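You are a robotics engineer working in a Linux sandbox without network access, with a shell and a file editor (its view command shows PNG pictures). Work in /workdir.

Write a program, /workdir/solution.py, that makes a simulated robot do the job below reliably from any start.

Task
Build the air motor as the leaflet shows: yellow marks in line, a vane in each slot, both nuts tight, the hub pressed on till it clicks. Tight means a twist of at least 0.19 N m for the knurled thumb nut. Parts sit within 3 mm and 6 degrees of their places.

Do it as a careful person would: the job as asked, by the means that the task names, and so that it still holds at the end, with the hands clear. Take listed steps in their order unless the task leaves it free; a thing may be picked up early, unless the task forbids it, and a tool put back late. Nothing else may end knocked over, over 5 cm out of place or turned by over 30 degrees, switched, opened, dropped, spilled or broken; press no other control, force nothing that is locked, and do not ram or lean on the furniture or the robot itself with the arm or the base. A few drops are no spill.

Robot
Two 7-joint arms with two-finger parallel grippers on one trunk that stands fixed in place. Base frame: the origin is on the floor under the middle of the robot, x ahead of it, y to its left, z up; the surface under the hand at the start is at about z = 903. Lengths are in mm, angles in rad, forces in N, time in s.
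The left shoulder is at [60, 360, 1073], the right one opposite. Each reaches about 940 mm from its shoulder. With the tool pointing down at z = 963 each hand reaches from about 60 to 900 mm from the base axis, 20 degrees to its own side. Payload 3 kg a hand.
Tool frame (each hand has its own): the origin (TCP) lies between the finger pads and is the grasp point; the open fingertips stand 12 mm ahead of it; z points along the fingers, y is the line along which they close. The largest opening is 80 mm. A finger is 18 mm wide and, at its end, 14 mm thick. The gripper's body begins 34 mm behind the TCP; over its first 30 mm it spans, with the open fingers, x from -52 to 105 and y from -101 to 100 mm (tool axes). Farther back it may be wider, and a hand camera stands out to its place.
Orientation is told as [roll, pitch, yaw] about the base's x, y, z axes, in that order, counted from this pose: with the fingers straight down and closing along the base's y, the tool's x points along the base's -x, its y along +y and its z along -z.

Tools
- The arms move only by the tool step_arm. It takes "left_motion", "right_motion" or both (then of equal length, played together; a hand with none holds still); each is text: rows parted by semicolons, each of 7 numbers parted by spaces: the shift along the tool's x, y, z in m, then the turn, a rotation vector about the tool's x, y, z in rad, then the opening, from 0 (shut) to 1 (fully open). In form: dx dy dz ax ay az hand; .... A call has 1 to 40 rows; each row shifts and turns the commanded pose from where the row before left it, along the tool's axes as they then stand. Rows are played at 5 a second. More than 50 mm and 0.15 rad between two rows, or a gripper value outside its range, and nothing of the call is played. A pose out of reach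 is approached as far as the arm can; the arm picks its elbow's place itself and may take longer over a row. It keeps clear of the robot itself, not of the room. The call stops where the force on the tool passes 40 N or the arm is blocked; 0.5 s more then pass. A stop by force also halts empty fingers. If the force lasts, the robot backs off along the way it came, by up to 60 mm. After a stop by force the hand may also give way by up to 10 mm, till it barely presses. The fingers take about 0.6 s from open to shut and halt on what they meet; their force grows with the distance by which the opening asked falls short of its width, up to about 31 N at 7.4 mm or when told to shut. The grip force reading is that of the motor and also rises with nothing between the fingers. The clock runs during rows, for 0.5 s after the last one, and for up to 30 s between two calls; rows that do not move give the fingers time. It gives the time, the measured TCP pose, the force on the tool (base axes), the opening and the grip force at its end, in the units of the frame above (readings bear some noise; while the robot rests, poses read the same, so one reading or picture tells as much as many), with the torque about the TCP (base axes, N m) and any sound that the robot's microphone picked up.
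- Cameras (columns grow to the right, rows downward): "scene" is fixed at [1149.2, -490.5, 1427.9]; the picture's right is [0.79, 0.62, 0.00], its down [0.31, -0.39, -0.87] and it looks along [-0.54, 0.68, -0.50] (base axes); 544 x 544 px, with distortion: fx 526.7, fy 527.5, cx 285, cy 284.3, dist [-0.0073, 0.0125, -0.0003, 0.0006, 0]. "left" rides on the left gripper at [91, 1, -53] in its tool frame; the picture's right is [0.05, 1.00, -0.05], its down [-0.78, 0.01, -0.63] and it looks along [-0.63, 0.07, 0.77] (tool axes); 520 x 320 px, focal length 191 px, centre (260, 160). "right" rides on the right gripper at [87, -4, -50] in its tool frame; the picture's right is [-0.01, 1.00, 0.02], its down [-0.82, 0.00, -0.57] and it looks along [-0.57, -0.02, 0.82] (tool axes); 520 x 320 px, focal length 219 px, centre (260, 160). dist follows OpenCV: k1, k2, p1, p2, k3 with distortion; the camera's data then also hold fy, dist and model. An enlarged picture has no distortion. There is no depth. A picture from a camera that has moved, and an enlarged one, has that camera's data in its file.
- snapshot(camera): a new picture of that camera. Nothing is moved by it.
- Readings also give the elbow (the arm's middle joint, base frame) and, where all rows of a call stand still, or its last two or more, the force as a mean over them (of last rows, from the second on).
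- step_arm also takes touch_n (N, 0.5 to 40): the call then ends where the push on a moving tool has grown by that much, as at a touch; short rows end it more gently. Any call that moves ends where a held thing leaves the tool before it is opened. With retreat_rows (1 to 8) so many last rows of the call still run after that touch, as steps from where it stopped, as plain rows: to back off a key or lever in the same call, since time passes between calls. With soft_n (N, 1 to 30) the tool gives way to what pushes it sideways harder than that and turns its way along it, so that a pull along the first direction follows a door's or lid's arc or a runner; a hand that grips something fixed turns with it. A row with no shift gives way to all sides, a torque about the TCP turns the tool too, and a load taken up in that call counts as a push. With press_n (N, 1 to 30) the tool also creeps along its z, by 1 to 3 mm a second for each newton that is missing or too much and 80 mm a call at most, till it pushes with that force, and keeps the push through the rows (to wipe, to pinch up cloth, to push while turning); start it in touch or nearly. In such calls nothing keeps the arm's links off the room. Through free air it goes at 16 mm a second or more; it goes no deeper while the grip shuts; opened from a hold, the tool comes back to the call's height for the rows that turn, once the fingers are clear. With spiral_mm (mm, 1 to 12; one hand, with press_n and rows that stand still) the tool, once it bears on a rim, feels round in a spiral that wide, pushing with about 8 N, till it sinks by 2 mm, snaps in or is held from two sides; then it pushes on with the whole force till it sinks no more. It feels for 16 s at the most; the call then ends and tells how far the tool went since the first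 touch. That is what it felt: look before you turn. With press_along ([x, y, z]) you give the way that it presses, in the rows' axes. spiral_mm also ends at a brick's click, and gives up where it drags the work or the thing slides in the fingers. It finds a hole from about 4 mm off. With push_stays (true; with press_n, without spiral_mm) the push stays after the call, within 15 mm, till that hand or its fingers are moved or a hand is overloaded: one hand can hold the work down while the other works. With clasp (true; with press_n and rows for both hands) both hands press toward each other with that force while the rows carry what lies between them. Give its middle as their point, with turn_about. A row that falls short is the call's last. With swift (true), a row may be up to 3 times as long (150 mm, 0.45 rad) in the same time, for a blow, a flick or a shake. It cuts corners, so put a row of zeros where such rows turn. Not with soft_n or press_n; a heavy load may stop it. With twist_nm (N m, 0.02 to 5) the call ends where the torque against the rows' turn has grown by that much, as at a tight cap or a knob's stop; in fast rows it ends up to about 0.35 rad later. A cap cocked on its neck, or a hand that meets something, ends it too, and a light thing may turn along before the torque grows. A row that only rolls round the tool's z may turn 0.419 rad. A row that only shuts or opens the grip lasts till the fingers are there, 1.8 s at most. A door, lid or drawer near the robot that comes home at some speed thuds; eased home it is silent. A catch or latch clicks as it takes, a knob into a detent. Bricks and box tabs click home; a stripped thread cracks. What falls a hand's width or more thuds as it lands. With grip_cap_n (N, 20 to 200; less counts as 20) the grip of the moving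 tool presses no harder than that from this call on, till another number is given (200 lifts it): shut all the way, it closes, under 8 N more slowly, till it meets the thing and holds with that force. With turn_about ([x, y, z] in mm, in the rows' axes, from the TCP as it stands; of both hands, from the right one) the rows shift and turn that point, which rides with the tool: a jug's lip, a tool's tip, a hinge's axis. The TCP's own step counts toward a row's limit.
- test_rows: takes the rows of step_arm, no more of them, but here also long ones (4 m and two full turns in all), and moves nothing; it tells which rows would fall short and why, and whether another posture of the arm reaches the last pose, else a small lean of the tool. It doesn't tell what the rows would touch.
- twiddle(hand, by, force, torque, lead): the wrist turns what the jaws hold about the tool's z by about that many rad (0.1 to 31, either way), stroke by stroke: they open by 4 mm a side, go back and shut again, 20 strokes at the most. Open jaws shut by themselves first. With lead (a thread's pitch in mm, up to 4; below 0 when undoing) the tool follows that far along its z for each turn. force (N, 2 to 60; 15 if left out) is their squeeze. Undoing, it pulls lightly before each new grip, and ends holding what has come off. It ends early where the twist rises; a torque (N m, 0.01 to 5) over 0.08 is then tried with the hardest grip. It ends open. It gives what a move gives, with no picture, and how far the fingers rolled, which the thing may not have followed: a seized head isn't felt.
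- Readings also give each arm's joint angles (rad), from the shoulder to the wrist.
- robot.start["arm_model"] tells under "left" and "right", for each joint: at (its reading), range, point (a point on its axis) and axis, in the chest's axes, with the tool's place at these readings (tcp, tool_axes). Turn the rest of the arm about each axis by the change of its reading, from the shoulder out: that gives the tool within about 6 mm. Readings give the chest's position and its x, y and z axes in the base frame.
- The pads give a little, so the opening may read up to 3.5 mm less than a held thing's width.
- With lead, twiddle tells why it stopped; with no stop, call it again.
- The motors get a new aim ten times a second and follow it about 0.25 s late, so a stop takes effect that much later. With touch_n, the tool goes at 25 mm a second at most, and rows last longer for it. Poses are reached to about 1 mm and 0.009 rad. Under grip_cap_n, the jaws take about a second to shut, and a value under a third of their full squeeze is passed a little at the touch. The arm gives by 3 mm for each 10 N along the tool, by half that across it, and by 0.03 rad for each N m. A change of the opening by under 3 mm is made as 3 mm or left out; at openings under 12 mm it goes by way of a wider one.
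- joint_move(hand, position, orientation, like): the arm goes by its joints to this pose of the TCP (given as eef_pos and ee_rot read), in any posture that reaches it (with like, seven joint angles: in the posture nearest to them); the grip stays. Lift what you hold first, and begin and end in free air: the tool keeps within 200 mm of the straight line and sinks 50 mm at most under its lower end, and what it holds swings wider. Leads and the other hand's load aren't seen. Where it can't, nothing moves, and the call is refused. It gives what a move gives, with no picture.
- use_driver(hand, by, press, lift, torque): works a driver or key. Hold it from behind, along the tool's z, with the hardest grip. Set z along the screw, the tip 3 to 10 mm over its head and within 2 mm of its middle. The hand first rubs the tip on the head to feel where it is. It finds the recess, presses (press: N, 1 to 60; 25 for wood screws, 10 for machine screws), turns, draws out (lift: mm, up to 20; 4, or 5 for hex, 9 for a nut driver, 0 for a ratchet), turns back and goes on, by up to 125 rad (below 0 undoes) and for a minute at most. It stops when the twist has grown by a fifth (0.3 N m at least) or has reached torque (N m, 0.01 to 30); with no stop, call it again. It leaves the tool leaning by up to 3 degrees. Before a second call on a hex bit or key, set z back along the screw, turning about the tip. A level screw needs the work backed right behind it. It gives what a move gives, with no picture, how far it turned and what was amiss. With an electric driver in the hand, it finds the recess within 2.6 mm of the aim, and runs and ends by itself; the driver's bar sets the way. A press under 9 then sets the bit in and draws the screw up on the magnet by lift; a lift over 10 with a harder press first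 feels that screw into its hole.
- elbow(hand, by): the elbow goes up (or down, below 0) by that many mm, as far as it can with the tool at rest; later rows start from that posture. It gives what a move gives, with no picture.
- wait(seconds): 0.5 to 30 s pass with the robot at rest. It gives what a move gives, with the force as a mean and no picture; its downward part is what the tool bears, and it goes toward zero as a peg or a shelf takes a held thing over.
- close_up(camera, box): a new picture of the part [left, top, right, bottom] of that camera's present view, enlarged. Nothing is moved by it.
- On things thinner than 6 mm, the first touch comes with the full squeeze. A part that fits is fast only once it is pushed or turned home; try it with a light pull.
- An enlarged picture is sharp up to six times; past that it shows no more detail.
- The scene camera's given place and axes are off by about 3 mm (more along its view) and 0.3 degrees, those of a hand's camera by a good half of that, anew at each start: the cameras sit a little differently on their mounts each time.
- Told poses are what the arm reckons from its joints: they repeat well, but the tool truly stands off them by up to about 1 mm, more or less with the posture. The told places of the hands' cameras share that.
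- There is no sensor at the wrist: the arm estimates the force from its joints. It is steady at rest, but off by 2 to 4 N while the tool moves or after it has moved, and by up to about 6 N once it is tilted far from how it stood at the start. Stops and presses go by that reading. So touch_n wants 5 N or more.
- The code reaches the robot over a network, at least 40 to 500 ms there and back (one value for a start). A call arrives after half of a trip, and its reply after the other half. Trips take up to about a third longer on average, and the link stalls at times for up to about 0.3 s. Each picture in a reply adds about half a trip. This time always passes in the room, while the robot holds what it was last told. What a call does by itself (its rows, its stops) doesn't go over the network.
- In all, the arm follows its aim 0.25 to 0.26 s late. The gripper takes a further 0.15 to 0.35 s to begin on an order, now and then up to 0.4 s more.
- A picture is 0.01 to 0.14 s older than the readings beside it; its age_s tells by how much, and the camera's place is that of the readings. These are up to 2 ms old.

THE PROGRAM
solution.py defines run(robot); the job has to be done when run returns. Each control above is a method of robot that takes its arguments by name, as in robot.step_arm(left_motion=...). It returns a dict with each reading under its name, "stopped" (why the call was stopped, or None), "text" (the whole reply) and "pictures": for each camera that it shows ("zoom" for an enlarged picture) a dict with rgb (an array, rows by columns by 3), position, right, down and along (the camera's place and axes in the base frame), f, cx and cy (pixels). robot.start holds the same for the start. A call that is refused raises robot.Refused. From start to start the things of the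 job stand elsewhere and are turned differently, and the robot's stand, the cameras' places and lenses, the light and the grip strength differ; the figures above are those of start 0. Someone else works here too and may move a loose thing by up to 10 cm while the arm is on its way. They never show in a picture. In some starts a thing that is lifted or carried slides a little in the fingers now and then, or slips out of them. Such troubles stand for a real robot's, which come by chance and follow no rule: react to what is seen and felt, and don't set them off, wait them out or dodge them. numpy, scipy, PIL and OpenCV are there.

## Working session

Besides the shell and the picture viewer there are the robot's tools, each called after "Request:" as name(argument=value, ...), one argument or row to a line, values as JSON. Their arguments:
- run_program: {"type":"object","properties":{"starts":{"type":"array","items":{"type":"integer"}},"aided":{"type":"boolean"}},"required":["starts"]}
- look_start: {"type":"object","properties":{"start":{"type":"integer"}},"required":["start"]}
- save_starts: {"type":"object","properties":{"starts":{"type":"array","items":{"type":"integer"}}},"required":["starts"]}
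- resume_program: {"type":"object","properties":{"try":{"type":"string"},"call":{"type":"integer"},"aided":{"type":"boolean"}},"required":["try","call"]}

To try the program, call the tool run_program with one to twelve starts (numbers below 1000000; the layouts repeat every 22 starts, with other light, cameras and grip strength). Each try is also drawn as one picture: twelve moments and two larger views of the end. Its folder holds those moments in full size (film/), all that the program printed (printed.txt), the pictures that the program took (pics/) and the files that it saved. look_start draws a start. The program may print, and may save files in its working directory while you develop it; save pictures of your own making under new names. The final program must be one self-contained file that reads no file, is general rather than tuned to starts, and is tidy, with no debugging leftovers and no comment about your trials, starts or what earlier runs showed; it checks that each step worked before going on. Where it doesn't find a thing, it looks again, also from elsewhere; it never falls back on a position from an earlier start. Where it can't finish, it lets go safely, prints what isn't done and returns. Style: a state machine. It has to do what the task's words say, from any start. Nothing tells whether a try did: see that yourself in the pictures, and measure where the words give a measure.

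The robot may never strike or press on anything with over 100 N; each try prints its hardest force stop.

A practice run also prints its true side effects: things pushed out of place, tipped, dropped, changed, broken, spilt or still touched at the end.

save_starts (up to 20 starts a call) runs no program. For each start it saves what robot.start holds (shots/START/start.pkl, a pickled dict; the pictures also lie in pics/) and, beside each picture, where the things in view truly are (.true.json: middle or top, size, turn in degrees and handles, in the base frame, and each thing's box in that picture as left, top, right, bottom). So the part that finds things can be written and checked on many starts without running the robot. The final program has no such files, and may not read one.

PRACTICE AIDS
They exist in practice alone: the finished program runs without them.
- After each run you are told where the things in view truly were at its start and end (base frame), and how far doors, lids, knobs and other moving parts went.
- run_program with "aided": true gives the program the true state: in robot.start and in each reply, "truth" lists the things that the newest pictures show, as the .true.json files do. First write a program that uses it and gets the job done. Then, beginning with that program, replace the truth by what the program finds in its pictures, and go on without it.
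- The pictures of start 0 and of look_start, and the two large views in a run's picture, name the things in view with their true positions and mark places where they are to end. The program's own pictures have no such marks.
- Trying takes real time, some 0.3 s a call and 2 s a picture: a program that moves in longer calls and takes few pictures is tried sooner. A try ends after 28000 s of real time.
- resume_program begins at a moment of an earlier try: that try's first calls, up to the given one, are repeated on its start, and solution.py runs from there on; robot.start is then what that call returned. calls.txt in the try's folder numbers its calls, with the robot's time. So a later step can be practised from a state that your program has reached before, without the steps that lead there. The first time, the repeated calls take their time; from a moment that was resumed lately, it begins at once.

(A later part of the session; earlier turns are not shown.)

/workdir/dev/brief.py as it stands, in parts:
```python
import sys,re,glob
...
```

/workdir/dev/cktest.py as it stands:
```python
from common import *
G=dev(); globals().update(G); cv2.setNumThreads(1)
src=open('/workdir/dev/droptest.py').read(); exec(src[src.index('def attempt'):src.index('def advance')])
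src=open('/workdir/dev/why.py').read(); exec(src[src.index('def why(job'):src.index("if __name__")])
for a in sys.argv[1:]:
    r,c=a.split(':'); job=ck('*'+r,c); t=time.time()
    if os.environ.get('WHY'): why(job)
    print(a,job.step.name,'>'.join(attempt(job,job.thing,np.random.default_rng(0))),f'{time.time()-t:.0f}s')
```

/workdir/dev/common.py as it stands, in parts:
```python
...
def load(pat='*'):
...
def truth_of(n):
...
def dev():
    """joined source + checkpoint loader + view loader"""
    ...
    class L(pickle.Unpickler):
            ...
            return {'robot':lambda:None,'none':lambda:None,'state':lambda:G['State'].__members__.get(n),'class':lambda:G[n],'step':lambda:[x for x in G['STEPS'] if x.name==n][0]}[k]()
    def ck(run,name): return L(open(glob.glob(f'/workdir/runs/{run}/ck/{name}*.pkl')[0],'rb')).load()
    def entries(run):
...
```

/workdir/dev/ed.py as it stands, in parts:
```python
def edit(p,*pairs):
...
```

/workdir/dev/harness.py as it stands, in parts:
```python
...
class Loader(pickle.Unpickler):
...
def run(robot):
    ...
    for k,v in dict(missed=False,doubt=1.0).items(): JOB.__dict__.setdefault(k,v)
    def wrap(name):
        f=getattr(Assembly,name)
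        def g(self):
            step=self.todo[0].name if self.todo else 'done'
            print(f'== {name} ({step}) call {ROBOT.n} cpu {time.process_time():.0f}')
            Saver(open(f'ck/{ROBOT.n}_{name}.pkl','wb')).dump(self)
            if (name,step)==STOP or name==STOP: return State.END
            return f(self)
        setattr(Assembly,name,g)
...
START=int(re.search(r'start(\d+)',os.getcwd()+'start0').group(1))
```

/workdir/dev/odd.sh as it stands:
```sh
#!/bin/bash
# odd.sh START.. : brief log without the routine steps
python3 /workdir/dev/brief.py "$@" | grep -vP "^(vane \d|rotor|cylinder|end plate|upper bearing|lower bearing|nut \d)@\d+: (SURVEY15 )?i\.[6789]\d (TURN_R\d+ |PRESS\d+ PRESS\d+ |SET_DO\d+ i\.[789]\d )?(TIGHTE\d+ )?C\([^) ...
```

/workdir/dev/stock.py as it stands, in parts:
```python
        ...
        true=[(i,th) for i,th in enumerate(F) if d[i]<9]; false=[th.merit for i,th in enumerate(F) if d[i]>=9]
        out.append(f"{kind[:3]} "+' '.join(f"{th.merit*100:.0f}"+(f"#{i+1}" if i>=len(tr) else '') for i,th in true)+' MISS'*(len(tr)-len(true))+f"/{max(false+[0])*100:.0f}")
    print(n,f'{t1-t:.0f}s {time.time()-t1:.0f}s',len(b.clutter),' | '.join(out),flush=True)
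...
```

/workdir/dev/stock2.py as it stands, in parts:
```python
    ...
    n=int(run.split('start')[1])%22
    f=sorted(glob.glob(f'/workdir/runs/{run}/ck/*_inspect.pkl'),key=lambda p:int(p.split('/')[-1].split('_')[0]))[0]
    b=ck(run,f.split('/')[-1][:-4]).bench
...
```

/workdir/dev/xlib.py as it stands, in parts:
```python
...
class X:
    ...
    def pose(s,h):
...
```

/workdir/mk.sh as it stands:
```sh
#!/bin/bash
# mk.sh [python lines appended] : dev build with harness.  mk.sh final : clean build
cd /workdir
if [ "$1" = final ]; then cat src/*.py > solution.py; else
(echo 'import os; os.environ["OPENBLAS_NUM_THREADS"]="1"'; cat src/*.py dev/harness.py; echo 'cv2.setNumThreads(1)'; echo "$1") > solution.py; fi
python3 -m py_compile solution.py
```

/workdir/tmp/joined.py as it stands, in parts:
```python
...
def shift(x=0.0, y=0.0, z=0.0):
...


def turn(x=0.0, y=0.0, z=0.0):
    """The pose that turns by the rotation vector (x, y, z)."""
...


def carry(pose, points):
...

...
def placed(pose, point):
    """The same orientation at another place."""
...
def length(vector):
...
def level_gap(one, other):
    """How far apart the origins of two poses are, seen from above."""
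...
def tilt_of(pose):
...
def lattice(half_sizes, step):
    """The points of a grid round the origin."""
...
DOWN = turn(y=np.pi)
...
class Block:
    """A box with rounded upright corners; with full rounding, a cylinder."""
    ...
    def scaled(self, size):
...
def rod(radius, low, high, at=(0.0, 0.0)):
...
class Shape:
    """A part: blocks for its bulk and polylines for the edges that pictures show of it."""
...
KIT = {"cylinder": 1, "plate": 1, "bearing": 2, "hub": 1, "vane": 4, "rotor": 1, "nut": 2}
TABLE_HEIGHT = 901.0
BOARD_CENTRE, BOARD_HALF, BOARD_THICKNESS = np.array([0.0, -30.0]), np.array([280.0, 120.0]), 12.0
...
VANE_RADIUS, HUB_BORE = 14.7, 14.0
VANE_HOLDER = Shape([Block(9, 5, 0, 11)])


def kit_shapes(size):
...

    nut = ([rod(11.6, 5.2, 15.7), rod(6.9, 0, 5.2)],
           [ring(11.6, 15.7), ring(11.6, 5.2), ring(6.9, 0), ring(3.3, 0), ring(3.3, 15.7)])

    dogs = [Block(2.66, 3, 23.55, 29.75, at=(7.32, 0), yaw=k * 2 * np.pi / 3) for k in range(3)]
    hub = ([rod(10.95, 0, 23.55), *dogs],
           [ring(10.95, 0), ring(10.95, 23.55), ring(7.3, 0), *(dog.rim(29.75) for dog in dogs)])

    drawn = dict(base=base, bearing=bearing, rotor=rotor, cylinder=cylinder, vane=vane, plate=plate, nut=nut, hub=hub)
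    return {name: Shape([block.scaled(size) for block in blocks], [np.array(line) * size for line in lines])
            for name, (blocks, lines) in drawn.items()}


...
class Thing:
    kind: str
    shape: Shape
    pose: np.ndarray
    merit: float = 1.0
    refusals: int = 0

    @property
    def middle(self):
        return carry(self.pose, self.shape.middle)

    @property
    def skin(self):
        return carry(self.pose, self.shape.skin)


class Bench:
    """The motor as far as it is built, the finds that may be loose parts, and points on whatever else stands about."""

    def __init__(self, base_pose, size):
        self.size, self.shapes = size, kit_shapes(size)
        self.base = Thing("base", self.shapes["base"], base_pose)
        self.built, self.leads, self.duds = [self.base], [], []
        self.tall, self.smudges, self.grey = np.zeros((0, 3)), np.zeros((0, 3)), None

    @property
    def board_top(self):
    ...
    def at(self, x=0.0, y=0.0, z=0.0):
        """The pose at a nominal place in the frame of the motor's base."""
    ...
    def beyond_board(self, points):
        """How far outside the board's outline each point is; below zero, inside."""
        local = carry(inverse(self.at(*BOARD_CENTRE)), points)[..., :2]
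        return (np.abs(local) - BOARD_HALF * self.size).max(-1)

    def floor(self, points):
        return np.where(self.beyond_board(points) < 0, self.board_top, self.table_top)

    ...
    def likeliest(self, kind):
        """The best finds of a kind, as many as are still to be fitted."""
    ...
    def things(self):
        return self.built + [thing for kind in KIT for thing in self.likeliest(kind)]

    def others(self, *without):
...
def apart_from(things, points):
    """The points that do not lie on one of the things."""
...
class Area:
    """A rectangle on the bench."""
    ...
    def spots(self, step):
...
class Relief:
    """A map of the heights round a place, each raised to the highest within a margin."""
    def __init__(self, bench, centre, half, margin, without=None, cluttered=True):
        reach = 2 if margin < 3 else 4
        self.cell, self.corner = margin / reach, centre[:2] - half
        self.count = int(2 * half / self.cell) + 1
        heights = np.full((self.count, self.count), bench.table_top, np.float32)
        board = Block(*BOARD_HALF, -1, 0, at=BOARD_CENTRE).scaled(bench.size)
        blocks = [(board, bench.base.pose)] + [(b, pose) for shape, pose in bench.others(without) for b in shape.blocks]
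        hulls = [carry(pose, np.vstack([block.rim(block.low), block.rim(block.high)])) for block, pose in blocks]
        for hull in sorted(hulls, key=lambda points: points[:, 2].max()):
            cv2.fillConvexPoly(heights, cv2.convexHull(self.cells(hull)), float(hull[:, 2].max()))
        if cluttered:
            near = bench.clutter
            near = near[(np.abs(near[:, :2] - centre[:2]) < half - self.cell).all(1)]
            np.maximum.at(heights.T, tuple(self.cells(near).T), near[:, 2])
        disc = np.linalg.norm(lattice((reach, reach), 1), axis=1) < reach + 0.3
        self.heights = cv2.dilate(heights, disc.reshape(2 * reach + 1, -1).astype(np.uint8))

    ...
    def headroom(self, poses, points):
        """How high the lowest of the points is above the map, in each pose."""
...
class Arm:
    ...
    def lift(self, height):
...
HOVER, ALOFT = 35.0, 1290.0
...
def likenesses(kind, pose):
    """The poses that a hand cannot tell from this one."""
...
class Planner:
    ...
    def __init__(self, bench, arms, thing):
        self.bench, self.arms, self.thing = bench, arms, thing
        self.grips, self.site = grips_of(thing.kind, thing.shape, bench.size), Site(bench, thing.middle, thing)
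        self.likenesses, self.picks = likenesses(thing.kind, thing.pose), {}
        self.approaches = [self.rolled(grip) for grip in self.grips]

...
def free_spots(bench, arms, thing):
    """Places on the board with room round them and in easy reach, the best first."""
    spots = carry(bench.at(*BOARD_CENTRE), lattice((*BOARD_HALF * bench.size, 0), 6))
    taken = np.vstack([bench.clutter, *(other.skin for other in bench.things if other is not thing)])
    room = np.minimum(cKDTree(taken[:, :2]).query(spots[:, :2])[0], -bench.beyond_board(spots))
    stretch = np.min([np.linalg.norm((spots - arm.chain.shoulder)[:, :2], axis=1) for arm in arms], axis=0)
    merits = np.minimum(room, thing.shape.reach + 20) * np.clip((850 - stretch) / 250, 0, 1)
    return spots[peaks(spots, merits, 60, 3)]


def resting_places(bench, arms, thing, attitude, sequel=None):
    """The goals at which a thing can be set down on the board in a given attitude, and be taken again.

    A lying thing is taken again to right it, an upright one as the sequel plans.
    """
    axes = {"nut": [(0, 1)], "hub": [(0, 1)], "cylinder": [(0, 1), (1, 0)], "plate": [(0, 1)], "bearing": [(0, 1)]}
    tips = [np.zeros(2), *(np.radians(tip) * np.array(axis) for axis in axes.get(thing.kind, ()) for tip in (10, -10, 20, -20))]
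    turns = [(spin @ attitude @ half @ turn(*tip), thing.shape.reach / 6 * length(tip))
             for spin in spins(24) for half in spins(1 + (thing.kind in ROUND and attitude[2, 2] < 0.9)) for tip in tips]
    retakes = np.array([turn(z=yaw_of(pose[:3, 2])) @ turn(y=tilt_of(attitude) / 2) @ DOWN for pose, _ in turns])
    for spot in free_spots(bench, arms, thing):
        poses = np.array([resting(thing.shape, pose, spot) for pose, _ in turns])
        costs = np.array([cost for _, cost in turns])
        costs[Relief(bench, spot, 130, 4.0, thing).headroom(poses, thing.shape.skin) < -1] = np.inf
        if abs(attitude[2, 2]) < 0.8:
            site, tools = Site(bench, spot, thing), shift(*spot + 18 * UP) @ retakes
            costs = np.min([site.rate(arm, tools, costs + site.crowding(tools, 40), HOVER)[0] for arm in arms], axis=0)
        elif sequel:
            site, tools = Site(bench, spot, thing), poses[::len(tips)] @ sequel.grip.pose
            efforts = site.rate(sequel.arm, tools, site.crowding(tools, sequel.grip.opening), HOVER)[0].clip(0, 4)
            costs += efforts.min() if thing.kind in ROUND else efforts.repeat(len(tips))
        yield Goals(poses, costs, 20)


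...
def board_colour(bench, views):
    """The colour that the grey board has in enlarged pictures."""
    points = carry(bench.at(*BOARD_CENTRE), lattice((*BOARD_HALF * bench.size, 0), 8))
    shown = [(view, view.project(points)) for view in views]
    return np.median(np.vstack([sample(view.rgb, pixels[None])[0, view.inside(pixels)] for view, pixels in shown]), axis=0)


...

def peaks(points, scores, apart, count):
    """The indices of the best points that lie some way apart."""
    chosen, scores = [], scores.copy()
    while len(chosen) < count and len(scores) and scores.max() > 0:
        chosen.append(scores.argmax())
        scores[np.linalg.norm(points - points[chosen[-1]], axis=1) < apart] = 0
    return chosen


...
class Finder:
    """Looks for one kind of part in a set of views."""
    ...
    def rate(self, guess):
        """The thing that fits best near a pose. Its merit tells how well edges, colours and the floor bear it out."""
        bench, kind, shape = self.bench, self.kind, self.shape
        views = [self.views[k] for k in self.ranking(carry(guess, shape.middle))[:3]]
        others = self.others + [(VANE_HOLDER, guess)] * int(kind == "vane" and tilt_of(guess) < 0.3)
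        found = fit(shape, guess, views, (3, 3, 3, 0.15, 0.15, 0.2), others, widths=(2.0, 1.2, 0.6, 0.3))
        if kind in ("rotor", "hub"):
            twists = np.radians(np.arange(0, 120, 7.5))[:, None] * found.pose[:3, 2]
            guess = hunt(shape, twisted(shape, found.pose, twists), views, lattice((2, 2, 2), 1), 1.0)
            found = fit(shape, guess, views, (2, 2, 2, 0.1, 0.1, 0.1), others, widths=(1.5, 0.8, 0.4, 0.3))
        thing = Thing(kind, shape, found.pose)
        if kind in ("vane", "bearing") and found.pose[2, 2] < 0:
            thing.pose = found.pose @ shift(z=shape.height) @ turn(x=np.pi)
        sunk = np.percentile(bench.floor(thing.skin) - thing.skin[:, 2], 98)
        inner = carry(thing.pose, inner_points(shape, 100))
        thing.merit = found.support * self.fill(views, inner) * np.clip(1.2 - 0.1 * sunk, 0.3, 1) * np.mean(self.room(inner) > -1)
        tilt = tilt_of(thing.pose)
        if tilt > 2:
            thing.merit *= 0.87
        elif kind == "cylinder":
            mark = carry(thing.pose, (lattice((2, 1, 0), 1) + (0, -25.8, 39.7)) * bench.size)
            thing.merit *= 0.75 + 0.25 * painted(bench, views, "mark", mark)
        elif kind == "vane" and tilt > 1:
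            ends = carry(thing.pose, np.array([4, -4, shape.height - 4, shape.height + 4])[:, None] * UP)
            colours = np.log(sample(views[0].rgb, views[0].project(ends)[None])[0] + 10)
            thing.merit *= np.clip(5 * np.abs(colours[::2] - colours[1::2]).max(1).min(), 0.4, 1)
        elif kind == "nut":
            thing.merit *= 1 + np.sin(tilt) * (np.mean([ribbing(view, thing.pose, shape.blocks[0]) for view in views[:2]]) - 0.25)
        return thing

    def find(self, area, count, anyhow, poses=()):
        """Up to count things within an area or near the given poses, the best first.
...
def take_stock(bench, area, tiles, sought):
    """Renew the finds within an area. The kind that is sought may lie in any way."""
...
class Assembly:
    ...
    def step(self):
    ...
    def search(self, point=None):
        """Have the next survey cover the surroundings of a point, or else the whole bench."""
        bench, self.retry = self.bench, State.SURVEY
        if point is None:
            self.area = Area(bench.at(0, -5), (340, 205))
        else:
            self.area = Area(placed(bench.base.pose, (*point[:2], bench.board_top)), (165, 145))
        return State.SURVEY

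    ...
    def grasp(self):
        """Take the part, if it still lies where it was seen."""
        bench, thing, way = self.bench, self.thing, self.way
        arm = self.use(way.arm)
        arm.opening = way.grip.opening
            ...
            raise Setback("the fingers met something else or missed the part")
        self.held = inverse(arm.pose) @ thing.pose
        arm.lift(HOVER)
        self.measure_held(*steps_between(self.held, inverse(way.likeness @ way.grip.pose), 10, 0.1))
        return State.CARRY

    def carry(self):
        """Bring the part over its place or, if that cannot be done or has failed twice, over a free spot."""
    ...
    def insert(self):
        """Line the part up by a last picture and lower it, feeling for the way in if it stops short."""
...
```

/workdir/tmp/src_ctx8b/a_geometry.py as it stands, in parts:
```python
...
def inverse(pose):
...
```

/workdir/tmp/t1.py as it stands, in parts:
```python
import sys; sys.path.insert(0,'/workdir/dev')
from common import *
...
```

```bash
cd /workdir && cat dev/why.py dev/plantest.py; WHY=1 python3 dev/cktest.py 2266:297_plan | cut -c1-200 | head -30; dev/odd.sh 2266 | cut -c1-400
```

```text
from plantest import *
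def upto(n,kind,which=None):
    job=world(n); b=job.bench
    while job.step.kind!=kind:
        th=b.likeliest(job.step.kind)[0]; th.pose=min(job.seats(),key=lambda s:s[1])[0]; b.leads.remove(th); b.built.append(th); job.todo.pop(0)
    job.thing=max(b.likeliest(kind),key=lambda t:tilt_of(t.pose)); return job
def why(job):
    b,thing=job.bench,job.thing
    print(' ',thing.kind,thing.middle,'axis',thing.pose[:3,2],'x',thing.pose[:3,0],'dist',[round(length((thing.middle-a.chain.shoulder)[:2])) for a in job.arms])
    pl=Planner(b,job.arms,thing); rows=[]
    for g,(P,c) in zip(pl.grips,pl.approaches):
        k=np.isfinite(slant_cost(P)); P,c=P[k],c[k]
        if not len(P): continue
        sh={"fingers":fingers(g.opening),"palm":PALM,"wrist":WRIST}
        H=np.array([rel.headroom(P,sh[part].skin)-below for part,rel,below,cost in pl.site.tests[:4]]).T
        lack=np.maximum(-H,0).sum(1)
        for a in job.arms:
            if length((thing.middle-a.chain.shoulder)[:2])>1000: continue
            r=pl.site.best_reach(a,P,np.where(lack<25,lack,np.inf),HOVER)
            if np.isfinite(r.cost): rows.append((r.cost,f"{a.name[0]} lack {r.cost:.1f} wr/palm/fing/clut{H[r.index].round(1)} w{g.width:.0f} d{g.depth} at{carry(g.pose,(0,0,g.depth)).round()} skew{np.degrees(g.skew):.0f} roll{np.degrees(c[r.index]/5):.0f} z{r.pose[:3,2]} x{r.pose[:3,0]}"))
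    for r in sorted(rows)[:4]: print('  ',r[1])
    for a in job.arms:
        d=unit((thing.middle-a.chain.shoulder)*[1,1,0]); L=np.arange(0,80,5)
        P=np.array([turned(shift(*thing.middle+35*UP)@turn(z=yaw_of(d))@DOWN,np.cross(d,UP)*np.radians(l)) for l in L])
        print('  ',a.name,'dir',d[:2],'leans',L[a.chain.postures(P)[1]])
def whyplace(job):
    b,thing=job.bench,job.thing; G=job.goals(); pl=Planner(b,job.arms,thing); site=Site(b,G.poses[0,:3,3],thing); rows=[]
    print('  seat',G.poses[0,:3,3],[round(length((G.poses[0,:3,3]-a.chain.shoulder)[:2])) for a in job.arms])
    for i,g in enumerate(pl.grips):
        P=G.poses@g.pose; P=P[np.isfinite(slant_cost(P,G.steepest))]
        if not len(P) or g.skew: continue
        sh={"fingers":fingers(g.release),"palm":PALM,"wrist":WRIST}
        H=np.array([rel.headroom(P,sh[part].skin)-below for part,rel,below,cost in site.tests[:4]]).T
        lack=np.maximum(-H,0).sum(1)
        for a,pk in zip(job.arms,pl.pick(i)):
            r=site.best_reach(a,P,np.where(lack<25,lack,np.inf),G.rise)
            if np.isfinite(r.cost): rows.append((r.cost+20*np.isinf(pk.cost),f"{a.name[0]} place lack {r.cost:.1f} {H[r.index].round(1)} pick {pk.cost:.1f} d{g.depth} at{carry(g.pose,(0,0,g.depth)).round()} z{r.pose[:3,2]} x{r.pose[:3,0]}"))
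    rows.sort()
    for r in rows[:3]+[r for r in rows if 'inf' in r[1]][:2]: print('  ',r[1])
if __name__=='__main__':
    for a in sys.argv[1:]:
        n,k=a.split(':'); print(a); j=upto(int(n),k); why(j); os.environ.get('PLACE') and whyplace(j)
from common import *
G=load('*'); globals().update(G); cv2.setNumThreads(1)
rng=np.random.default_rng(int(os.environ.get('SEED',0)))
class R: pass
def world(n):
    T=truth_of(n); r=R(); r.start=pickle.load(open(f'/workdir/shots/{n}/start.pkl','rb'))
    job=Assembly(r); f=f'/workdir/tmp/stock{n}.pkl'; leads=[]; dz=0
    if os.path.exists(f):
        S=pickle.load(open(f,'rb')); b=Bench(S['pose'],float(os.environ.get('SIZE',S['size']))); c=S['clutter']; low=c[:,2]<b.board_top+4
        b.tall,b.smudges=c[~low],c[low]; leads=[Thing(k,b.shapes[k],p) for k,p,m in S['leads']]; dz=b.board_top-T['base'][2]
    else:
        b=Bench(shift(*T['base'])@turn(z=T['yaw']),float(os.environ.get('SIZE',T['s']))); b.smudges=carry(b.at(-55,-105,3),lattice((155,10,0),4))
    job.bench=b
    for t in T['things']:
        c=np.array(t['centre'])+[0,0,dz]
        m=[l for l in leads if l.kind==t['kind'] and length(l.middle-c)<6 and abs(np.degrees(tilt_of(l.pose))-t['tilt'])<15]
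        S=b.shapes[t['kind']]; yaw=np.radians(t['yaw']) if t['tilt']<20 else rng.uniform(0,6.28)
        A=m[0].pose if m and t['tilt']>3 else turn(z=yaw)@turn(y=np.radians(t['tilt']))
        c[2]=b.board_top+(c[2]-b.board_top)*b.size/T['s']
        b.leads.append(Thing(t['kind'],S,placed(A,c-A[:3,:3]@S.middle)))
    if leads and 'cloud' in pickle.load(open(f,'rb')): b.tall=tall_bodies(b,pickle.load(open(f,'rb'))['cloud'])
    return job
if __name__=='__main__':
  for n in (map(int,sys.argv[1:]) if sys.argv[1:] else range(22)):
    job=world(n); b=job.bench; out=[];t0=time.time()
    while job.todo:
        st=job.step; o=[]
        th=b.likeliest(st.kind)[0]; p=None
        for k in range(4*(st.kind in os.environ.get('KINDS',st.kind))):
            th=job.thing=min(b.likeliest(st.kind),key=lambda l:l.refusals)
            try:
                if job.plan() is State.TURN_ROTOR:
                    e=min(job.seats(),key=lambda e:e[1])
                    job.spin_rotor(wrapped(yaw_of(b.base.pose[:3,1])-yaw_of(e[0][:3,0]))); continue
            except Setback: o.append('NONE'); 
            if not job.way:
                if th.refusals>1 or len(b.likeliest(st.kind))<2: break
                continue
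            p=job.way; o.append(f"{p.arm.name[0]}{p.cost:.1f}/{180-np.degrees(tilt_of(p.pick.pose)):.0f}"+f"(w{p.grip.width:.0f}s{np.degrees(p.grip.skew):.0f})"*int(p.grip.cost>=2))
            held=shift(*rng.normal(0,[.6,.2,.6]))@turn(*rng.normal(0,.012,3))@inverse(p.grip.pose)
            re,_=plan_delivery(b,p.arm,th,held,p.grip.release,p.goals)
            if np.isinf(re.cost): o.append('BAD'); break
            if p.goals.on_motor: break
            th.pose=p.goals.poses[re.index]; th.pose=settled(b,th)
        if len(o)>1 or 'NONE' in o or p and p.cost>1.5: out.append(st.kind[:3]+':'+'>'.join(o))
        th.pose=min(job.seats(),key=lambda s:s[1])[0]; b.leads.remove(th)
        if st.kind=='rotor': th.pose=th.pose@turn(z=.1)
        b.built.append(th)
        job.thing=th
        if st.finish and st.kind in os.environ.get('KINDS',st.kind):
            def tr(bench,arm,goal,joints,load=None): arm.joints=joints
            Assembly.park.__globals__['travel']=tr; job.sight_motor=lambda:np.eye(4); J=[a.joints for a in job.arms]
            try:
                tool=job.hover_over(raised(th.pose,th.shape.height),*((0,28) if st.kind=='nut' else (FINGERTIP,st.straddle))); l=180-np.degrees(tilt_of(tool))
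                if st.kind=='nut':
                    a,c=job.stroke(tool)
                    if c-a<2.5 or l>1: out.append(f'[nut lean{l:.0f} stroke{c-a:.1f}]')
                elif l>1: out.append(f'[press {st.kind[:3]} {l:.0f}]')
            except Setback: out.append(f'[{st.kind} NOHOVER]')
            for a,j in zip(job.arms,J): a.joints=j
        job.todo.pop(0)
    print(n,' '.join(out),f'{time.time()-t0:.0f}s',flush=True)
  vane [625.12 134.27 916.24] axis [-0.58 -0.81  0.01] x [-0.81  0.58 -0.  ] dist [609, 751]
   l lack 0.0 wr/palm/fing/clut[90.  31.7  1.  11.7] w11 d10.5 at[ 0. -2. 18.] skew45 roll4 z[-0.07 -0.02 -1.  ] x[-0.16  0.99 -0.01]
   l lack 0.0 wr/palm/fing/clut[92.5 30.5  0.3 11.3] w11 d10.5 at[ 0. -2. 18.] skew45 roll4 z[-0.09  0.11 -0.99] x[-0.16  0.98  0.13]
   l lack 0.0 wr/palm/fing/clut[40.8 23.5  0.6  9.7] w11 d10.5 at[ 0. -2. 18.] skew30 roll4 z[-0.05  0.13 -0.99] x[0.1  0.99 0.13]
   l lack 0.0 wr/palm/fing/clut[ 5.7 15.7  1.1 11.3] w11 d10.5 at[ 0. -2. 18.] skew45 roll0 z[-0.06  0.37 -0.93] x[-0.15  0.91  0.38]
   left dir [ 0.93 -0.37] leans [ 0  5 10 15 20 25 30 35 40 45]
   right dir [0.75 0.66] leans [ 0  5 10 15 20 25 30 35 40 45 50 55]
2266:297_plan vane 4 t90:r29(w11s30)>t0:l0 12s
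### 034_start2266
rotor@86: i.68 SET_DO100 i.22 SURVEY107 i.71 C(.76,1.00,0.2) 
vane 3@218: i.93 TURN_R222 [234 left arm was stopped in row 4 (lef] SURVEY237 i.91 [260 fingers met something else or miss] i.91 C(.53,1.00,0.4) 
vane 4@287: i.94 TURN_R291 [297 fingers met something else or miss] i.92 [308 fingers met something else or miss] i.94 [319 fingers met something else or miss] i.93 [330 fingers met something else or miss] i.94 [339 fingers met something else or miss] i.95 [350 fingers met something else or miss] i.94 [359 fingers met something else or miss] i.94 [368 fingers met something else or miss] i.91 [379 
```

View /workdir/tmp/a.png

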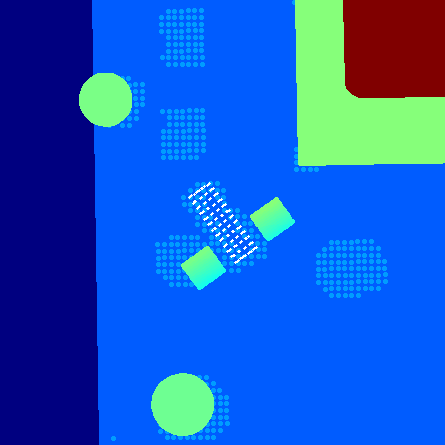

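```bash
cd /workdir && n=$(grep -n "== carry (lower bearing)" runs/034_start2281/log.txt | head -1 | cut -d: -f1); sed -n "$n,+66p" runs/034_start2281/log.txt | cut -c1-210 | sed 's/ q\[[^]]*\]//'
```

```text
== carry (lower bearing) call 70 cpu 143
  #71 164s step r 27r  p[ 793.6 -232.5  972.6] F[-0.9  0.7 -0.9] T[-0.18  0.03  0.06] w0.0 g24 stopped in row 26 (right hand): the held thing left the tool; the commanded pose is now the me
Setback in CARRY: the right arm was stopped in row 26 (right hand): the held thing left the tool; the commanded pose is now the measured one
== recover (lower bearing) call 71 cpu 143
  #72 166s step r 2r  p[ 793.6 -232.5  972.6] F[-1.1  0.8 -0.6] T[-0.18  0.03  0.07] w10.0 g0 
  #73 168s step r 6r  p[ 793.7 -232.3 1008. ] F[ 0.2  1.1 -1.1] T[-0.24  0.17  0.09] w10.0 g0 
== check (lower bearing) call 73 cpu 143
  #74 171s step r 8r  p[ 790.3 -315.  1034.5] F[-0.4  1.5 -0.9] T[-0.22  0.2   0.06] w79.6 g0 
  #76 178s step r 30r  p[ 776.8 -152.8 1033.6] F[-0.4  0.9 -1.3] T[-0.1   0.13 -0.02] w79.6 g0 
  fit009 sight_motor ['base'] sup 0.83 d[ 0.33  0.27 -0.12] r[0.   0.   0.08] at[ 794.18 -232.89  948.29] tilt 0.0
  fit010 check ['bearing'] sup 0.62 d[ 0.2   0.26 -1.26] r[-0.19  1.24  0.5 ] at[ 795.38 -232.63  929.66] tilt 1.3
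CHECK lower bearing sup 0.62 paint 1.00 [1.28 0.27 1.74] tilt 1.3
== press (lower bearing) call 77 cpu 145
  #78 184s step r 14r  p[ 794.2 -233.1  978.7] F[-0.8  0.5 -0.1] T[-0.15  0.05  0.12] w16.5 g0 
  fit011 sight_motor ['base'] sup 0.72 d[-0.14 -0.2  -0.15] r[-0.    0.    0.16] at[ 794.03 -233.09  948.14] tilt 0.0
  #80 188s step r 12r {'touch_n': 8.0} p[ 793.3 -232.8  950.2] F[-1.4  0.5  0.7] T[-0.15  0.08  0.  ] w16.5 g0 stopped in row 12 (right hand): touch
  #81 190s step r 5r {'touch_n': 8.0} p[ 794.1 -233.1  950.3] F[-1.   0.5  0.4] T[-0.18  0.09 -0.04] w16.5 g0 stopped in row 5 (right hand): touch
  left press 6.8
  #82 195s step r 35r {'touch_n': 35} p[ 794.9 -233.1  950.1] F[-1.9  0.   3.2] T[-0.21  0.08 -0.03] w16.7 g0 stopped in row 25 (right hand): touch
  #83 198s step r 8r  p[ 793.6 -232.9  993.4] F[-1.   0.6  0.1] T[-0.13  0.04  0.02] w16.5 g0 
== check (lower bearing) call 83 cpu 146
  #84 201s step r 10r  p[ 777.  -153.1 1033.2] F[-0.1  0.6 -0.4] T[-0.16  0.29  0.  ] w79.8 g0 
  #86 205s step r 11r  p[ 737.1 -302.3 1024.3] F[ 0.1  1.  -0.3] T[-0.13  0.1  -0.04] w79.8 g0 
  fit012 sight_motor ['base'] sup 0.82 d[-0.23  0.23 -0.15] r[-0.   0.  -0.2] at[ 793.8  -232.85  947.98] tilt 0.0
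  fit013 check ['bearing'] sup 0.62 d[0.22 0.08 0.65] r[-0.33  1.17 -0.16] at[ 795.02 -231.77  930.27] tilt 1.2
CHECK lower bearing sup 0.62 paint 1.00 [1.3  1.11 2.65] tilt 1.2
== press (lower bearing) call 87 cpu 148
  #88 210s step r 11r  p[ 793.8 -232.8  977.4] F[-0.6  1.6  0.2] T[-0.2   0.09  0.11] w16.2 g0 
  fit014 sight_motor ['base'] sup 0.75 d[ 0.14 -0.06  0.12] r[0.   0.   0.07] at[ 793.94 -232.91  948.1 ] tilt 0.0
  #90 213s step r 12r {'touch_n': 8.0} p[ 794.4 -233.1  950. ] F[-0.4  0.5 -0.2] T[-0.22  0.14  0.01] w16.3 g0 stopped in row 12 (right hand): touch
  #91 215s step r 5r {'touch_n': 8.0} p[ 794.3 -233.   950. ] F[ 0.2  0.5 -0.3] T[-0.17  0.22  0.  ] w16.3 g0 stopped in row 5 (right hand): touch
  left press 6.5
  #92 221s step r 35r {'touch_n': 37} p[ 796.5 -232.9  950. ] F[-0.3  0.6  3.3] T[-0.24  0.15  0.01] w16.2 g0 stopped in row 26 (right hand): touch
  #93 224s step r 8r  p[ 795.4 -232.6  993.4] F[ 0.6  1.2 -0.9] T[-0.1   0.25  0.06] w16.2 g0 
== check (lower bearing) call 93 cpu 148
  #94 227s step r 10r  p[ 778.1 -152.3 1032.3] F[-0.4  1.4  0. ] T[-0.04  0.12  0.11] w79.5 g0 
  #96 231s step r 11r  p[ 737.6 -301.7 1024.4] F[ 0.5  1.7 -1.2] T[-0.3   0.28  0.07] w79.5 g0 
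  fit015 sight_motor ['base'] sup 0.79 d[ 0.13  0.09 -0.08] r[-0.    0.   -0.01] at[ 794.07 -232.82  948.03] tilt 0.0
  fit016 check ['bearing'] sup 0.64 d[ 0.04  0.9  -0.81] r[-0.84  2.24 -0.01] at[ 795.11 -231.92  930.84] tilt 2.4
CHECK lower bearing sup 0.64 paint 1.00 [1.19 0.95 3.18] tilt 2.4
== press (lower bearing) call 97 cpu 150
  #98 236s step r 11r  p[ 795.3 -232.8  977.5] F[-0.4  1.8  1.1] T[-0.39  0.21 -0.07] w15.6 g0 
  fit017 sight_motor ['base'] sup 0.76 d[-0.    0.1   0.04] r[ 0.    0.   -0.01] at[ 794.07 -232.73  948.07] tilt 0.0
  #100 240s step r 12r {'touch_n': 8.0} p[ 795.1 -232.8  950.1] F[0.3 0.8 0.4] T[-0.1   0.27  0.04] w15.6 g0 stopped in row 12 (right hand): touch
  #101 242s step r 5r {'touch_n': 8.0} p[ 795.2 -232.7  950.1] F[0.  1.4 0.4] T[-0.15  0.27  0.01] w15.7 g0 stopped in row 5 (right hand): touch
  left press 6.7
  #102 247s step r 35r {'touch_n': 38} p[ 795.9 -233.4  944.3] F[0.  2.5 3.6] T[-0.31  0.11  0.06] w15.7 g0 stopped in row 24 (right hand): the force on the tool passed its limit at 86 N (t
  #103 250s step r 8r  p[ 795.5 -232.8  988.2] F[-0.9  1.8 -0.3] T[-0.12 -0.03 -0.02] w15.6 g0 
== check (lower bearing) call 103 cpu 151
  #104 253s step r 11r  p[ 776.8 -152.8 1033.7] F[-0.1  2.   0.6] T[-0.34  0.25  0.02] w79.8 g0 
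  #106 257s step r 11r  p[ 737.4 -302.1 1025. ] F[-0.4  0.7 -0.2] T[-0.06  0.18 -0.04] w79.8 g0 
  fit018 sight_motor ['base'] sup 0.83 d[ 0.09 -0.34  0.04] r[-0.  0. -0.] at[ 794.16 -233.06  948.11] tilt 0.0
  fit019 check ['bearing'] sup 0.91 d[ 0.2   0.15 -0.13] r[-0.3   0.66 -0.23] at[ 794.36 -232.91  927.61] tilt 0.7
CHECK lower bearing sup 0.91 paint 1.00 [ 0.24  0.17 -0.14] tilt 0.7
== inspect (rotor) call 107 cpu 152
  #108 263s step r 18r  p[ 727.4    9.9 1039.8] F[-0.1  1.2 -0.1] T[-0.21  0.16  0.01] w79.8 g0 
  #110 266s step r 10r  p[ 746.  -132.5 1031.8] F[-0.1  1.5  0.1] T[-0.19  0.19  0.07] w79.8 g0 
  found rotor 3s 0.85 [782. -51. 939.] t0
  fit020 INSPECT rotor 0.85
== plan (rotor) call 111 cpu 157
  plan 0.8s right cost 0.21 grip 0.00 at[-0.    0.   62.55] z[ 0.  0. -1.] pick 0.18 z[-0.  0. -1.] x[ 0.99 -0.11 -0.  ]
== grasp (rotor) call 111 cpu 158
  #112 275s step r 8r  p[782.4 -51.1 999.1] F[-0.6  1.7 -0.3] T[-0.13  0.    0.02] w23.1 g0 
  fit021 grasp ['rotor'] sup 0.80 d[0.05 0.09 0.2 ] r[-0.08 -0.02  0.01] at[782.31 -50.48 939.  ] tilt 0.1
  #114 279s step r 14r {'touch_n': 8.0} p[782.1 -50.7 964.6] F[-0.9  1.3  0.5] T[-0.26 -0.05  0.06] w23.1 g0 
  left grasp 0.4
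  #115 281s step r 2r  p[782.1 -50.6 964.7] F[-0.7  1.5  0.6] T[-0.27 -0.04  0.06] w11.4 g30 
```

```bash
cd /workdir && for f in runs/0{19,2?,3?}_*/log.txt; do awk -v f=$f '/^== /{s=$2" "$3" "$4} /held thing left the tool/ && /^  #/{match($0,/in row [0-9]+/); print substr(f,6,13), s, $1,$5, substr($0,RSTART,RLENGTH), substr($0,index($0," p["),26), substr($0,index($0," w"),7)}' $f; done 2>/dev/null | sort -u -k1.5 | cut -c1-120
```

```text
024_start2200 carry (rotor) call #144 13r in row 5  p[ 689.1  130.  1036. ] F  w0.0 g
024_start2202 carry (rotor) call #141 16r in row 12  p[ 657.9 -169.5 1000.1] F  w0.0 g
020_start2209 recover (cylinder) call #138 20r in row 7  p[ 654.   395.2 1238.5] F  w0.0 q
024_start2211 grasp (nut 1) #603 7r in row 6  p[ 706.7   35.4 1052.9] F  w0.0 g
028_start2222 recover (vane 3) #275 28r in row 26  p[ 668.8  197.6 1007. ] F  w0.0 g
028_start2223 carry (nut 2) #399 15r in row 6  p[ 658.9 -360.5  992.7] F  w0.0 g
028_start2223 grasp (nut 2) #645 7r in row 6  p[ 717.9 -198.7 1030.9] F  w0.0 g
028_start2223 grasp (nut 2) #754 7r in row 6  p[ 719.1 -198.  1028.5] F  w0.0 g
028_start2223 grasp (nut 2) #811 6r in row 5  p[ 717.7 -197.  1032.9] F  w0.0 g
028_start2223 grasp (nut 2) #888 7r in row 6  p[ 717.7 -197.1 1029.4] F  w0.0 g
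028_start2223 grasp (nut 2) #945 7r in row 6  p[ 716.9 -197.5 1030.6] F  w0.0 g
028_start2228 carry (lower bearing) #70 19r in row 17  p[ 731.5 -224.7  996.5] F  w0.0 g
028_start2234 carry (nut 2) #504 10r in row 3  p[708.2 -12.2 996.3] F[-1  w0.0 g
028_start2234 carry (vane 3) #215 17r in row 7  p[ 691.8 -108.3 1039.4] F  w0.0 g
028_start2234 grasp (hub) call #628 7r in row 6  p[ 630.8 -317.6  959.8] F  w0.0 g
028_start2234 grasp (nut 2) #471 7r in row 7  p[685.5  28.5 960.8] F[-2  w0.0 g
028_start2239 carry (lower bearing) #70 13r in row 6  p[ 702.9  -82.  1036.7] F  w0.0 g
028_start2239 carry (nut 1) #412 16r in row 5  p[ 831.1 -258.9  992.6] F  w0.0 g
028_start2239 grasp (nut 1) #381 7r in row 5  p[ 848.9 -325.7  952.3] F  w0.0 g
028_start2240 carry (lower bearing) #71 13r in row 13  p[ 726.7 -196.   970.2] F  w0.0 g
028_start2243 grasp (vane 4) #242 7r in row 7  p[574.3 106.2 979.2] F[0.  w0.0 g
029_start2249 carry (cylinder) call #119 31r in row 21  p[ 735.  -355.2 1070.6] F  w0.0 g
029_start2263 grasp (vane 2) #187 7r in row 7  p[602.  146.9 989. ] F[ 0  w0.0 g
034_start2266 carry (vane 3) #235 14r in row 4  p[ 634.3   87.6 1018.6] F  w0.0 g
034_start2267 grasp (cylinder) call #133 7r in row 5  p[ 611.1 -369.7  967.1] F  w0.0 g
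034_start2272 carry (lower bearing) #71 13r in row 12  p[ 729.9 -226.1  972.5] F  w0.0 g
034_start2281 carry (lower bearing) #71 27r in row 26  p[ 793.6 -232.5  972.6] F  w0.0 g
```

```bash
cd /workdir && cat dev/ed.py && cat > tmp/e1.py <<'E'
import sys; sys.path.insert(0,'/workdir/dev')
from ed import edit
edit('b_',
('VANE_HOLDER = Shape([Block(9, 5, 0, 11)])\n',''),
('''    drawn = dict(base=base, bearing=bearing, rotor=rotor, cylinder=cylinder, vane=vane, plate=plate, nut=nut, hub=hub)
''','''    holders = [Block(11, 2.4, 0, 11, at=(x, y)) for x in (-67.5, -22.5, 22.5, 67.5) for y in (-114.6, -105.4)]
    pegs = [rod(radius, 0, top, (x, -110)) for x in (-200, -130) for radius, top in ((9, 7), (4.5, 11))]
    rests = [rod(11.3, 0, 8.3, (-135, -30)), *(Block(3.5, 20, 0, 7.7, at=(x, 25)) for x in (155, 235))]
    air_ports = [Block(11, 7, 16, 31, at=(x, 0)) for x in (-63, 63)]

    drawn = dict(base=base, bearing=bearing, rotor=rotor, cylinder=cylinder, vane=vane, plate=plate, nut=nut, hub=hub,
                 fixtures=(holders + pegs + rests + air_ports, []))
'''))
edit('d_',
('''    """The motor as far as it is built, the finds that may be loose parts, and points on whatever else stands about."""
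''','''    """The board with its fixtures, the motor as far as it is built, the finds that may be loose parts, and clutter."""
'''),
('''        self.base = Thing("base", self.shapes["base"], base_pose)
''','''        self.base, self.fixtures = (Thing(kind, self.shapes[kind], base_pose) for kind in ("base", "fixtures"))
        self.board, self.board_half = self.at(*BOARD_CENTRE), BOARD_HALF * size
        self.board_top, self.table_top = base_pose[2, 3], base_pose[2, 3] - BOARD_THICKNESS * size
'''),
(('''    @property
    def board_top''','''    @property
    def clutter'''),''),
('''        local = carry(inverse(self.at(*BOARD_CENTRE)), points)[..., :2]
        return (np.abs(local) - BOARD_HALF * self.size).max(-1)
''','''        return (np.abs(carry(inverse(self.board), points)[..., :2]) - self.board_half).max(-1)
'''),
('self.beyond_board(points) < 0, self.board_top','self.beyond_board(points) < -6, self.board_top'),
('return self.built + [thing for kind in KIT for thing in self.likeliest(kind)]','return [self.fixtures, *self.built, *(thing for kind in KIT for thing in self.likeliest(kind))]'),
('''        board = Block(*BOARD_HALF, -1, 0, at=BOARD_CENTRE).scaled(bench.size)
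        blocks = [(board, bench.base.pose)] + [(b, pose) for shape, pose in bench.others(without) for b in shape.blocks]
''','''        blocks = [(block, pose) for shape, pose in bench.others(without) for block in shape.blocks]
        blocks.append((Block(*bench.board_half, -1, 0), bench.board))
'''))
edit('g_',
('carry(bench.at(*BOARD_CENTRE), lattice((*BOARD_HALF * bench.size, 0), 8))','Area(bench.board, bench.board_half).spots(8)'),
('''        others = self.others + [(VANE_HOLDER, guess)] * int(kind == "vane" and tilt_of(guess) < 0.3)
''',''),
('bench, kind, shape = self.bench, self.kind, self.shape\n','bench, kind, shape, others = self.bench, self.kind, self.shape, self.others\n'),
('''        if kind in ("vane", "bearing") and found.pose[2, 2] < 0:
            thing.pose = found.pose @ shift(z=shape.height) @ turn(x=np.pi)
''','''        if kind in REVERSIBLE and found.pose[2, 2] < 0:
            thing.pose = upended(thing)
'''),
('''def peaks(''','''def upended(thing):
    return thing.pose @ shift(z=thing.shape.height) @ DOWN


def peaks('''))
edit('b_',('''TABLE_HEIGHT''','''REVERSIBLE = ("vane", "bearing")  # these fit either way up
TABLE_HEIGHT'''))
edit('f_',
('carry(bench.at(*BOARD_CENTRE), lattice((*BOARD_HALF * bench.size, 0), 6))','Area(bench.board, bench.board_half).spots(6)'),
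('''        self.likenesses, self.picks = likenesses(thing.kind, thing.pose), {}
''','''        ends = [thing.pose] + [upended(thing)] * (thing.kind in REVERSIBLE and bool(tilt_of(thing.pose) > 1))
        self.likenesses, self.picks = np.vstack([likenesses(thing.kind, pose) for pose in ends]), {}
'''),
('''        costs[Relief(bench, spot, 130, 4.0, thing).headroom(poses, thing.shape.skin) < -1] = np.inf
''','''        for margin, cost in (4, np.inf), (14, 1.5):
            cramped = Relief(bench, spot, 130, margin, thing).headroom(poses, thing.shape.skin) < -1
            costs[cramped | cramped[::len(tips)].repeat(len(tips))] += cost
'''),
('peaks(spots, merits, 60, 3)','peaks(spots, merits, 45, 4)'))
edit('h_',
('''        self.held = inverse(arm.pose) @ thing.pose
        arm.lift(HOVER)
''','''        self.held, bench.smudges = inverse(arm.pose) @ thing.pose, apart_from([thing], bench.smudges)
        arm.lift(HOVER)
'''),
('Area(bench.at(0, -5), (340, 205))','Area(bench.board @ shift(0, 24), (340, 205))'),
('Area(placed(bench.base.pose, (*point[:2]','Area(placed(bench.board, (*point[:2]'))
E
python3 tmp/e1.py; grep -n "base.pose\|bench.at(" src/*.py | cut -c1-170
```

```text
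def edit(p,*pairs):
    import glob
    p=glob.glob('/workdir/src/'+p+'*')[0] if '/' not in p else p
    s=open(p).read()
    for a,b in pairs:
        if isinstance(a,tuple):
            assert s.count(a[0])==1,(p,a[0],s.count(a[0]))
            i=s.index(a[0]); j=s.index(a[1],i+1) if a[1] else len(s); s=s[:i]+b+s[j:]
        else:
            assert s.count(a)==1,(p,a,s.count(a)); s=s.replace(a,b)
    open(p,'w').write(s)
src/d_bench.py:29:    def __init__(self, base_pose, size):
src/d_bench.py:31:        self.base, self.fixtures = (Thing(kind, self.shapes[kind], base_pose) for kind in ("base", "fixtures"))
src/d_bench.py:33:        self.board_top, self.table_top = base_pose[2, 3], base_pose[2, 3] - BOARD_THICKNESS * size
src/d_bench.py:43:        return self.base.pose @ shift(x * self.size, y * self.size, z * self.size)
src/f_plan.py:301:    lengthwise = bench.base.pose[:3, 0]
src/g_find.py:309:    grown = [cloud + share * (cloud[:, 2:] - bench.table_top - 24) * (UP + bench.base.pose[:3, 1]) + aside
src/h_states.py:234:            thing.pose = turned(thing.pose, angle * UP, self.bench.base.pose[:3, 3])
src/h_states.py:240:        view = self.arm.close_view(bench.at(z=CYLINDER_TOP + 8)[:3, 3], 70)
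src/h_states.py:252:            first = yaw_of(bench.fitted("rotor")[0].pose[:3, 0]) - yaw_of(bench.base.pose[:3, 0])
src/h_states.py:253:            seats = [(bench.at(z=step.seat) @ turn(z=angle) @ shift((VANE_RADIUS + np.sin(angle)) * bench.size),
src/h_states.py:256:            seats = [(bench.at(x, 0, step.seat), 0) for x in ((-STUD_X, STUD_X) if step.kind == "nut" else (0,))]
src/h_states.py:292:        views = self.look(self.bench.at(z=40)[:3, 3], 160, 190, 3)
src/h_states.py:294:        poses = twisted(base.shape, base.pose, lattice((0, 0, 0.03), 0.015))
src/h_states.py:357:        angle = wrapped(yaw_of(bench.base.pose[:3, 1]) - yaw_of(slot[:3, 0]))
src/h_states.py:358:        tool = self.hover_over(bench.at(z=SHAFT_TOP - 10), 0, 22)
```

```bash
cd /workdir && cat > dev/upgrade.py <<'E'
def upgrade(job):
    b=job.bench
    if b is not None and 'fixtures' not in b.__dict__:
        new=Bench(b.base.pose,b.size)
        for k in ('fixtures','board','board_half','board_top','table_top'): setattr(b,k,getattr(new,k))
    return job
E
python3 - <<'E'
import sys; sys.path.insert(0,'/workdir/dev')
from ed import edit
edit('/workdir/dev/common.py',("    def ck(run,name): return L(open(glob.glob(f'/workdir/runs/{run}/ck/{name}*.pkl')[0],'rb')).load()","    exec(open('/workdir/dev/upgrade.py').read(),G)\n    def ck(run,name): return G['upgrade'](L(open(glob.glob(f'/workdir/runs/{run}/ck/{name}*.pkl')[0],'rb')).load())"))
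edit('/workdir/dev/harness.py',("    def wrap(name):","    upgrade(JOB)\n    def wrap(name):"))
edit('/workdir/mk.sh',("dev/harness.py","dev/upgrade.py dev/harness.py"))
E
cat > dev/findtest.py <<'E'
"""redo the first survey and the INSPECT states of earlier runs:  findtest.py START.."""
from common import *
globals().update(dev()); cv2.setNumThreads(1)
for a in sys.argv[1:]:
    run=sorted(glob.glob(f'/workdir/runs/*_start{a}'))[0].split('/')[-1] if '_' not in a else a
    n=int(run.split('start')[1]); T=truth_of(n); E=entries(run)
    names=sorted((os.path.basename(f)[:-4] for f in glob.glob(f'/workdir/runs/{run}/ck/*')),key=lambda s:int(s.split('_')[0]))
    if not os.environ.get('INSPECT'):
        job=ck(run,[s for s in names if 'survey' in s][0]); b=job.bench
        tiles=[mkview(e) for e in [e for e in E if e['state']=='SURVEY'][:30] if e['f']>300]
        b.grey=board_colour(b,tiles); out=[]; t=time.time(); take_stock(b,job.area,tiles,None)
        for kind in KIT:
            tr=[x for x in T['things'] if x['kind']==kind]; F=sorted([l for l in b.leads if l.kind==kind],key=lambda l:-l.merit)
            d=[min(length(th.middle-x['centre']) for x in tr) for th in F]
            true=[(i,th) for i,th in enumerate(F) if d[i]<7]; false=[th.merit for i,th in enumerate(F) if d[i]>=7]
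            out.append(f"{kind[:3]} "+' '.join(f"{th.merit*100:.0f}"+(f"#{i+1}" if i>=len(tr) else '') for i,th in true)+' MISS'*(len(tr)-len(true))+f"/{max(false+[0])*100:.0f}")
        print(n,f'{time.time()-t:.0f}s',' | '.join(out),flush=True)
    else:
        log=open(f'/workdir/runs/{run}/log.txt').read(); out=[]
        for s in names:
            if 'inspect' not in s: continue
            c=int(s.split('_')[0]); m=re.search(rf'== inspect \(.*?\) call {c} .*\n(?:  .*\n)*?  fit\d+ INSPECT \w+ ([\d.]+)',log)
            if not m: continue
            job=ck(run,s); b=job.bench; kind=job.step.kind
            if kind not in os.environ['INSPECT']: continue
            th=min(b.likeliest(kind),key=lambda lead:(lead.refusals,level_gap(lead.pose,job.area.centre)))
            V=[mkview(e) for e in E if e['n']>c and e['state']=='INSPECT'][:2] if 0 else [mkview(e) for e in [e for e in E if e['n']>c and e['state']=='INSPECT'][:2]]
            f=Finder(b,kind,V,th.middle,th).find(Area(shift(*th.middle),(10,10)),1,True,[th.pose])
            out.append(f"{kind[0]}{float(m.group(1))*100:.0f}>{(f[0].merit if f else 0)*100:.0f}")
        print(n,' '.join(out),flush=True)
E
cat dev/par.sh; timeout 560 dev/par.sh dev/findtest.py 2266 2267 2271 2272 2279 2287
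```

```text
#!/bin/bash
# par.sh script args... : split args over 2 cores
s=$1; shift; a=(); b=(); i=0; for x in "$@"; do if ((i%2)); then b+=($x); else a+=($x); fi; ((i++)); done
cd /workdir; python3 $s "${a[@]}" > tmp/f1.txt 2>&1 & python3 $s "${b[@]}" > tmp/f2.txt 2>&1; wait; cat tmp/f1.txt tmp/f2.txt
2266 93s cyl 92/14 | pla 82/35 | bea 84 83/33 | hub 69/13 | van 61 58#6 48#10 46#12/70 | rot 58/48 | nut 47 46/33
2271 75s cyl 51/9 | pla 89/28 | bea 75 62/31 | hub 62/37 | van 76 74 72 70/42 | rot 70/37 | nut 79 54/51
2279 78s cyl 88/0 | pla 90/39 | bea 79 74/31 | hub 62/28 | van 78 74 74 70/54 | rot 72/28 | nut 72 62/45
2267 82s cyl 89/13 | pla 92/27 | bea 81 67/26 | hub 63/24 | van 81 77 69 61/31 | rot 78/37 | nut 75 67/42
2272 91s cyl 70/11 | pla 93/31 | bea 79 65/30 | hub 64/12 | van 75 70 67 59/40 | rot 72/37 | nut 68 38/36
2287 74s cyl 90/15 | pla 62/28 | bea 83 80/27 | hub 61#2/83 | van 72 69 66 61/55 | rot 73/49 | nut 46 40#3/40
```

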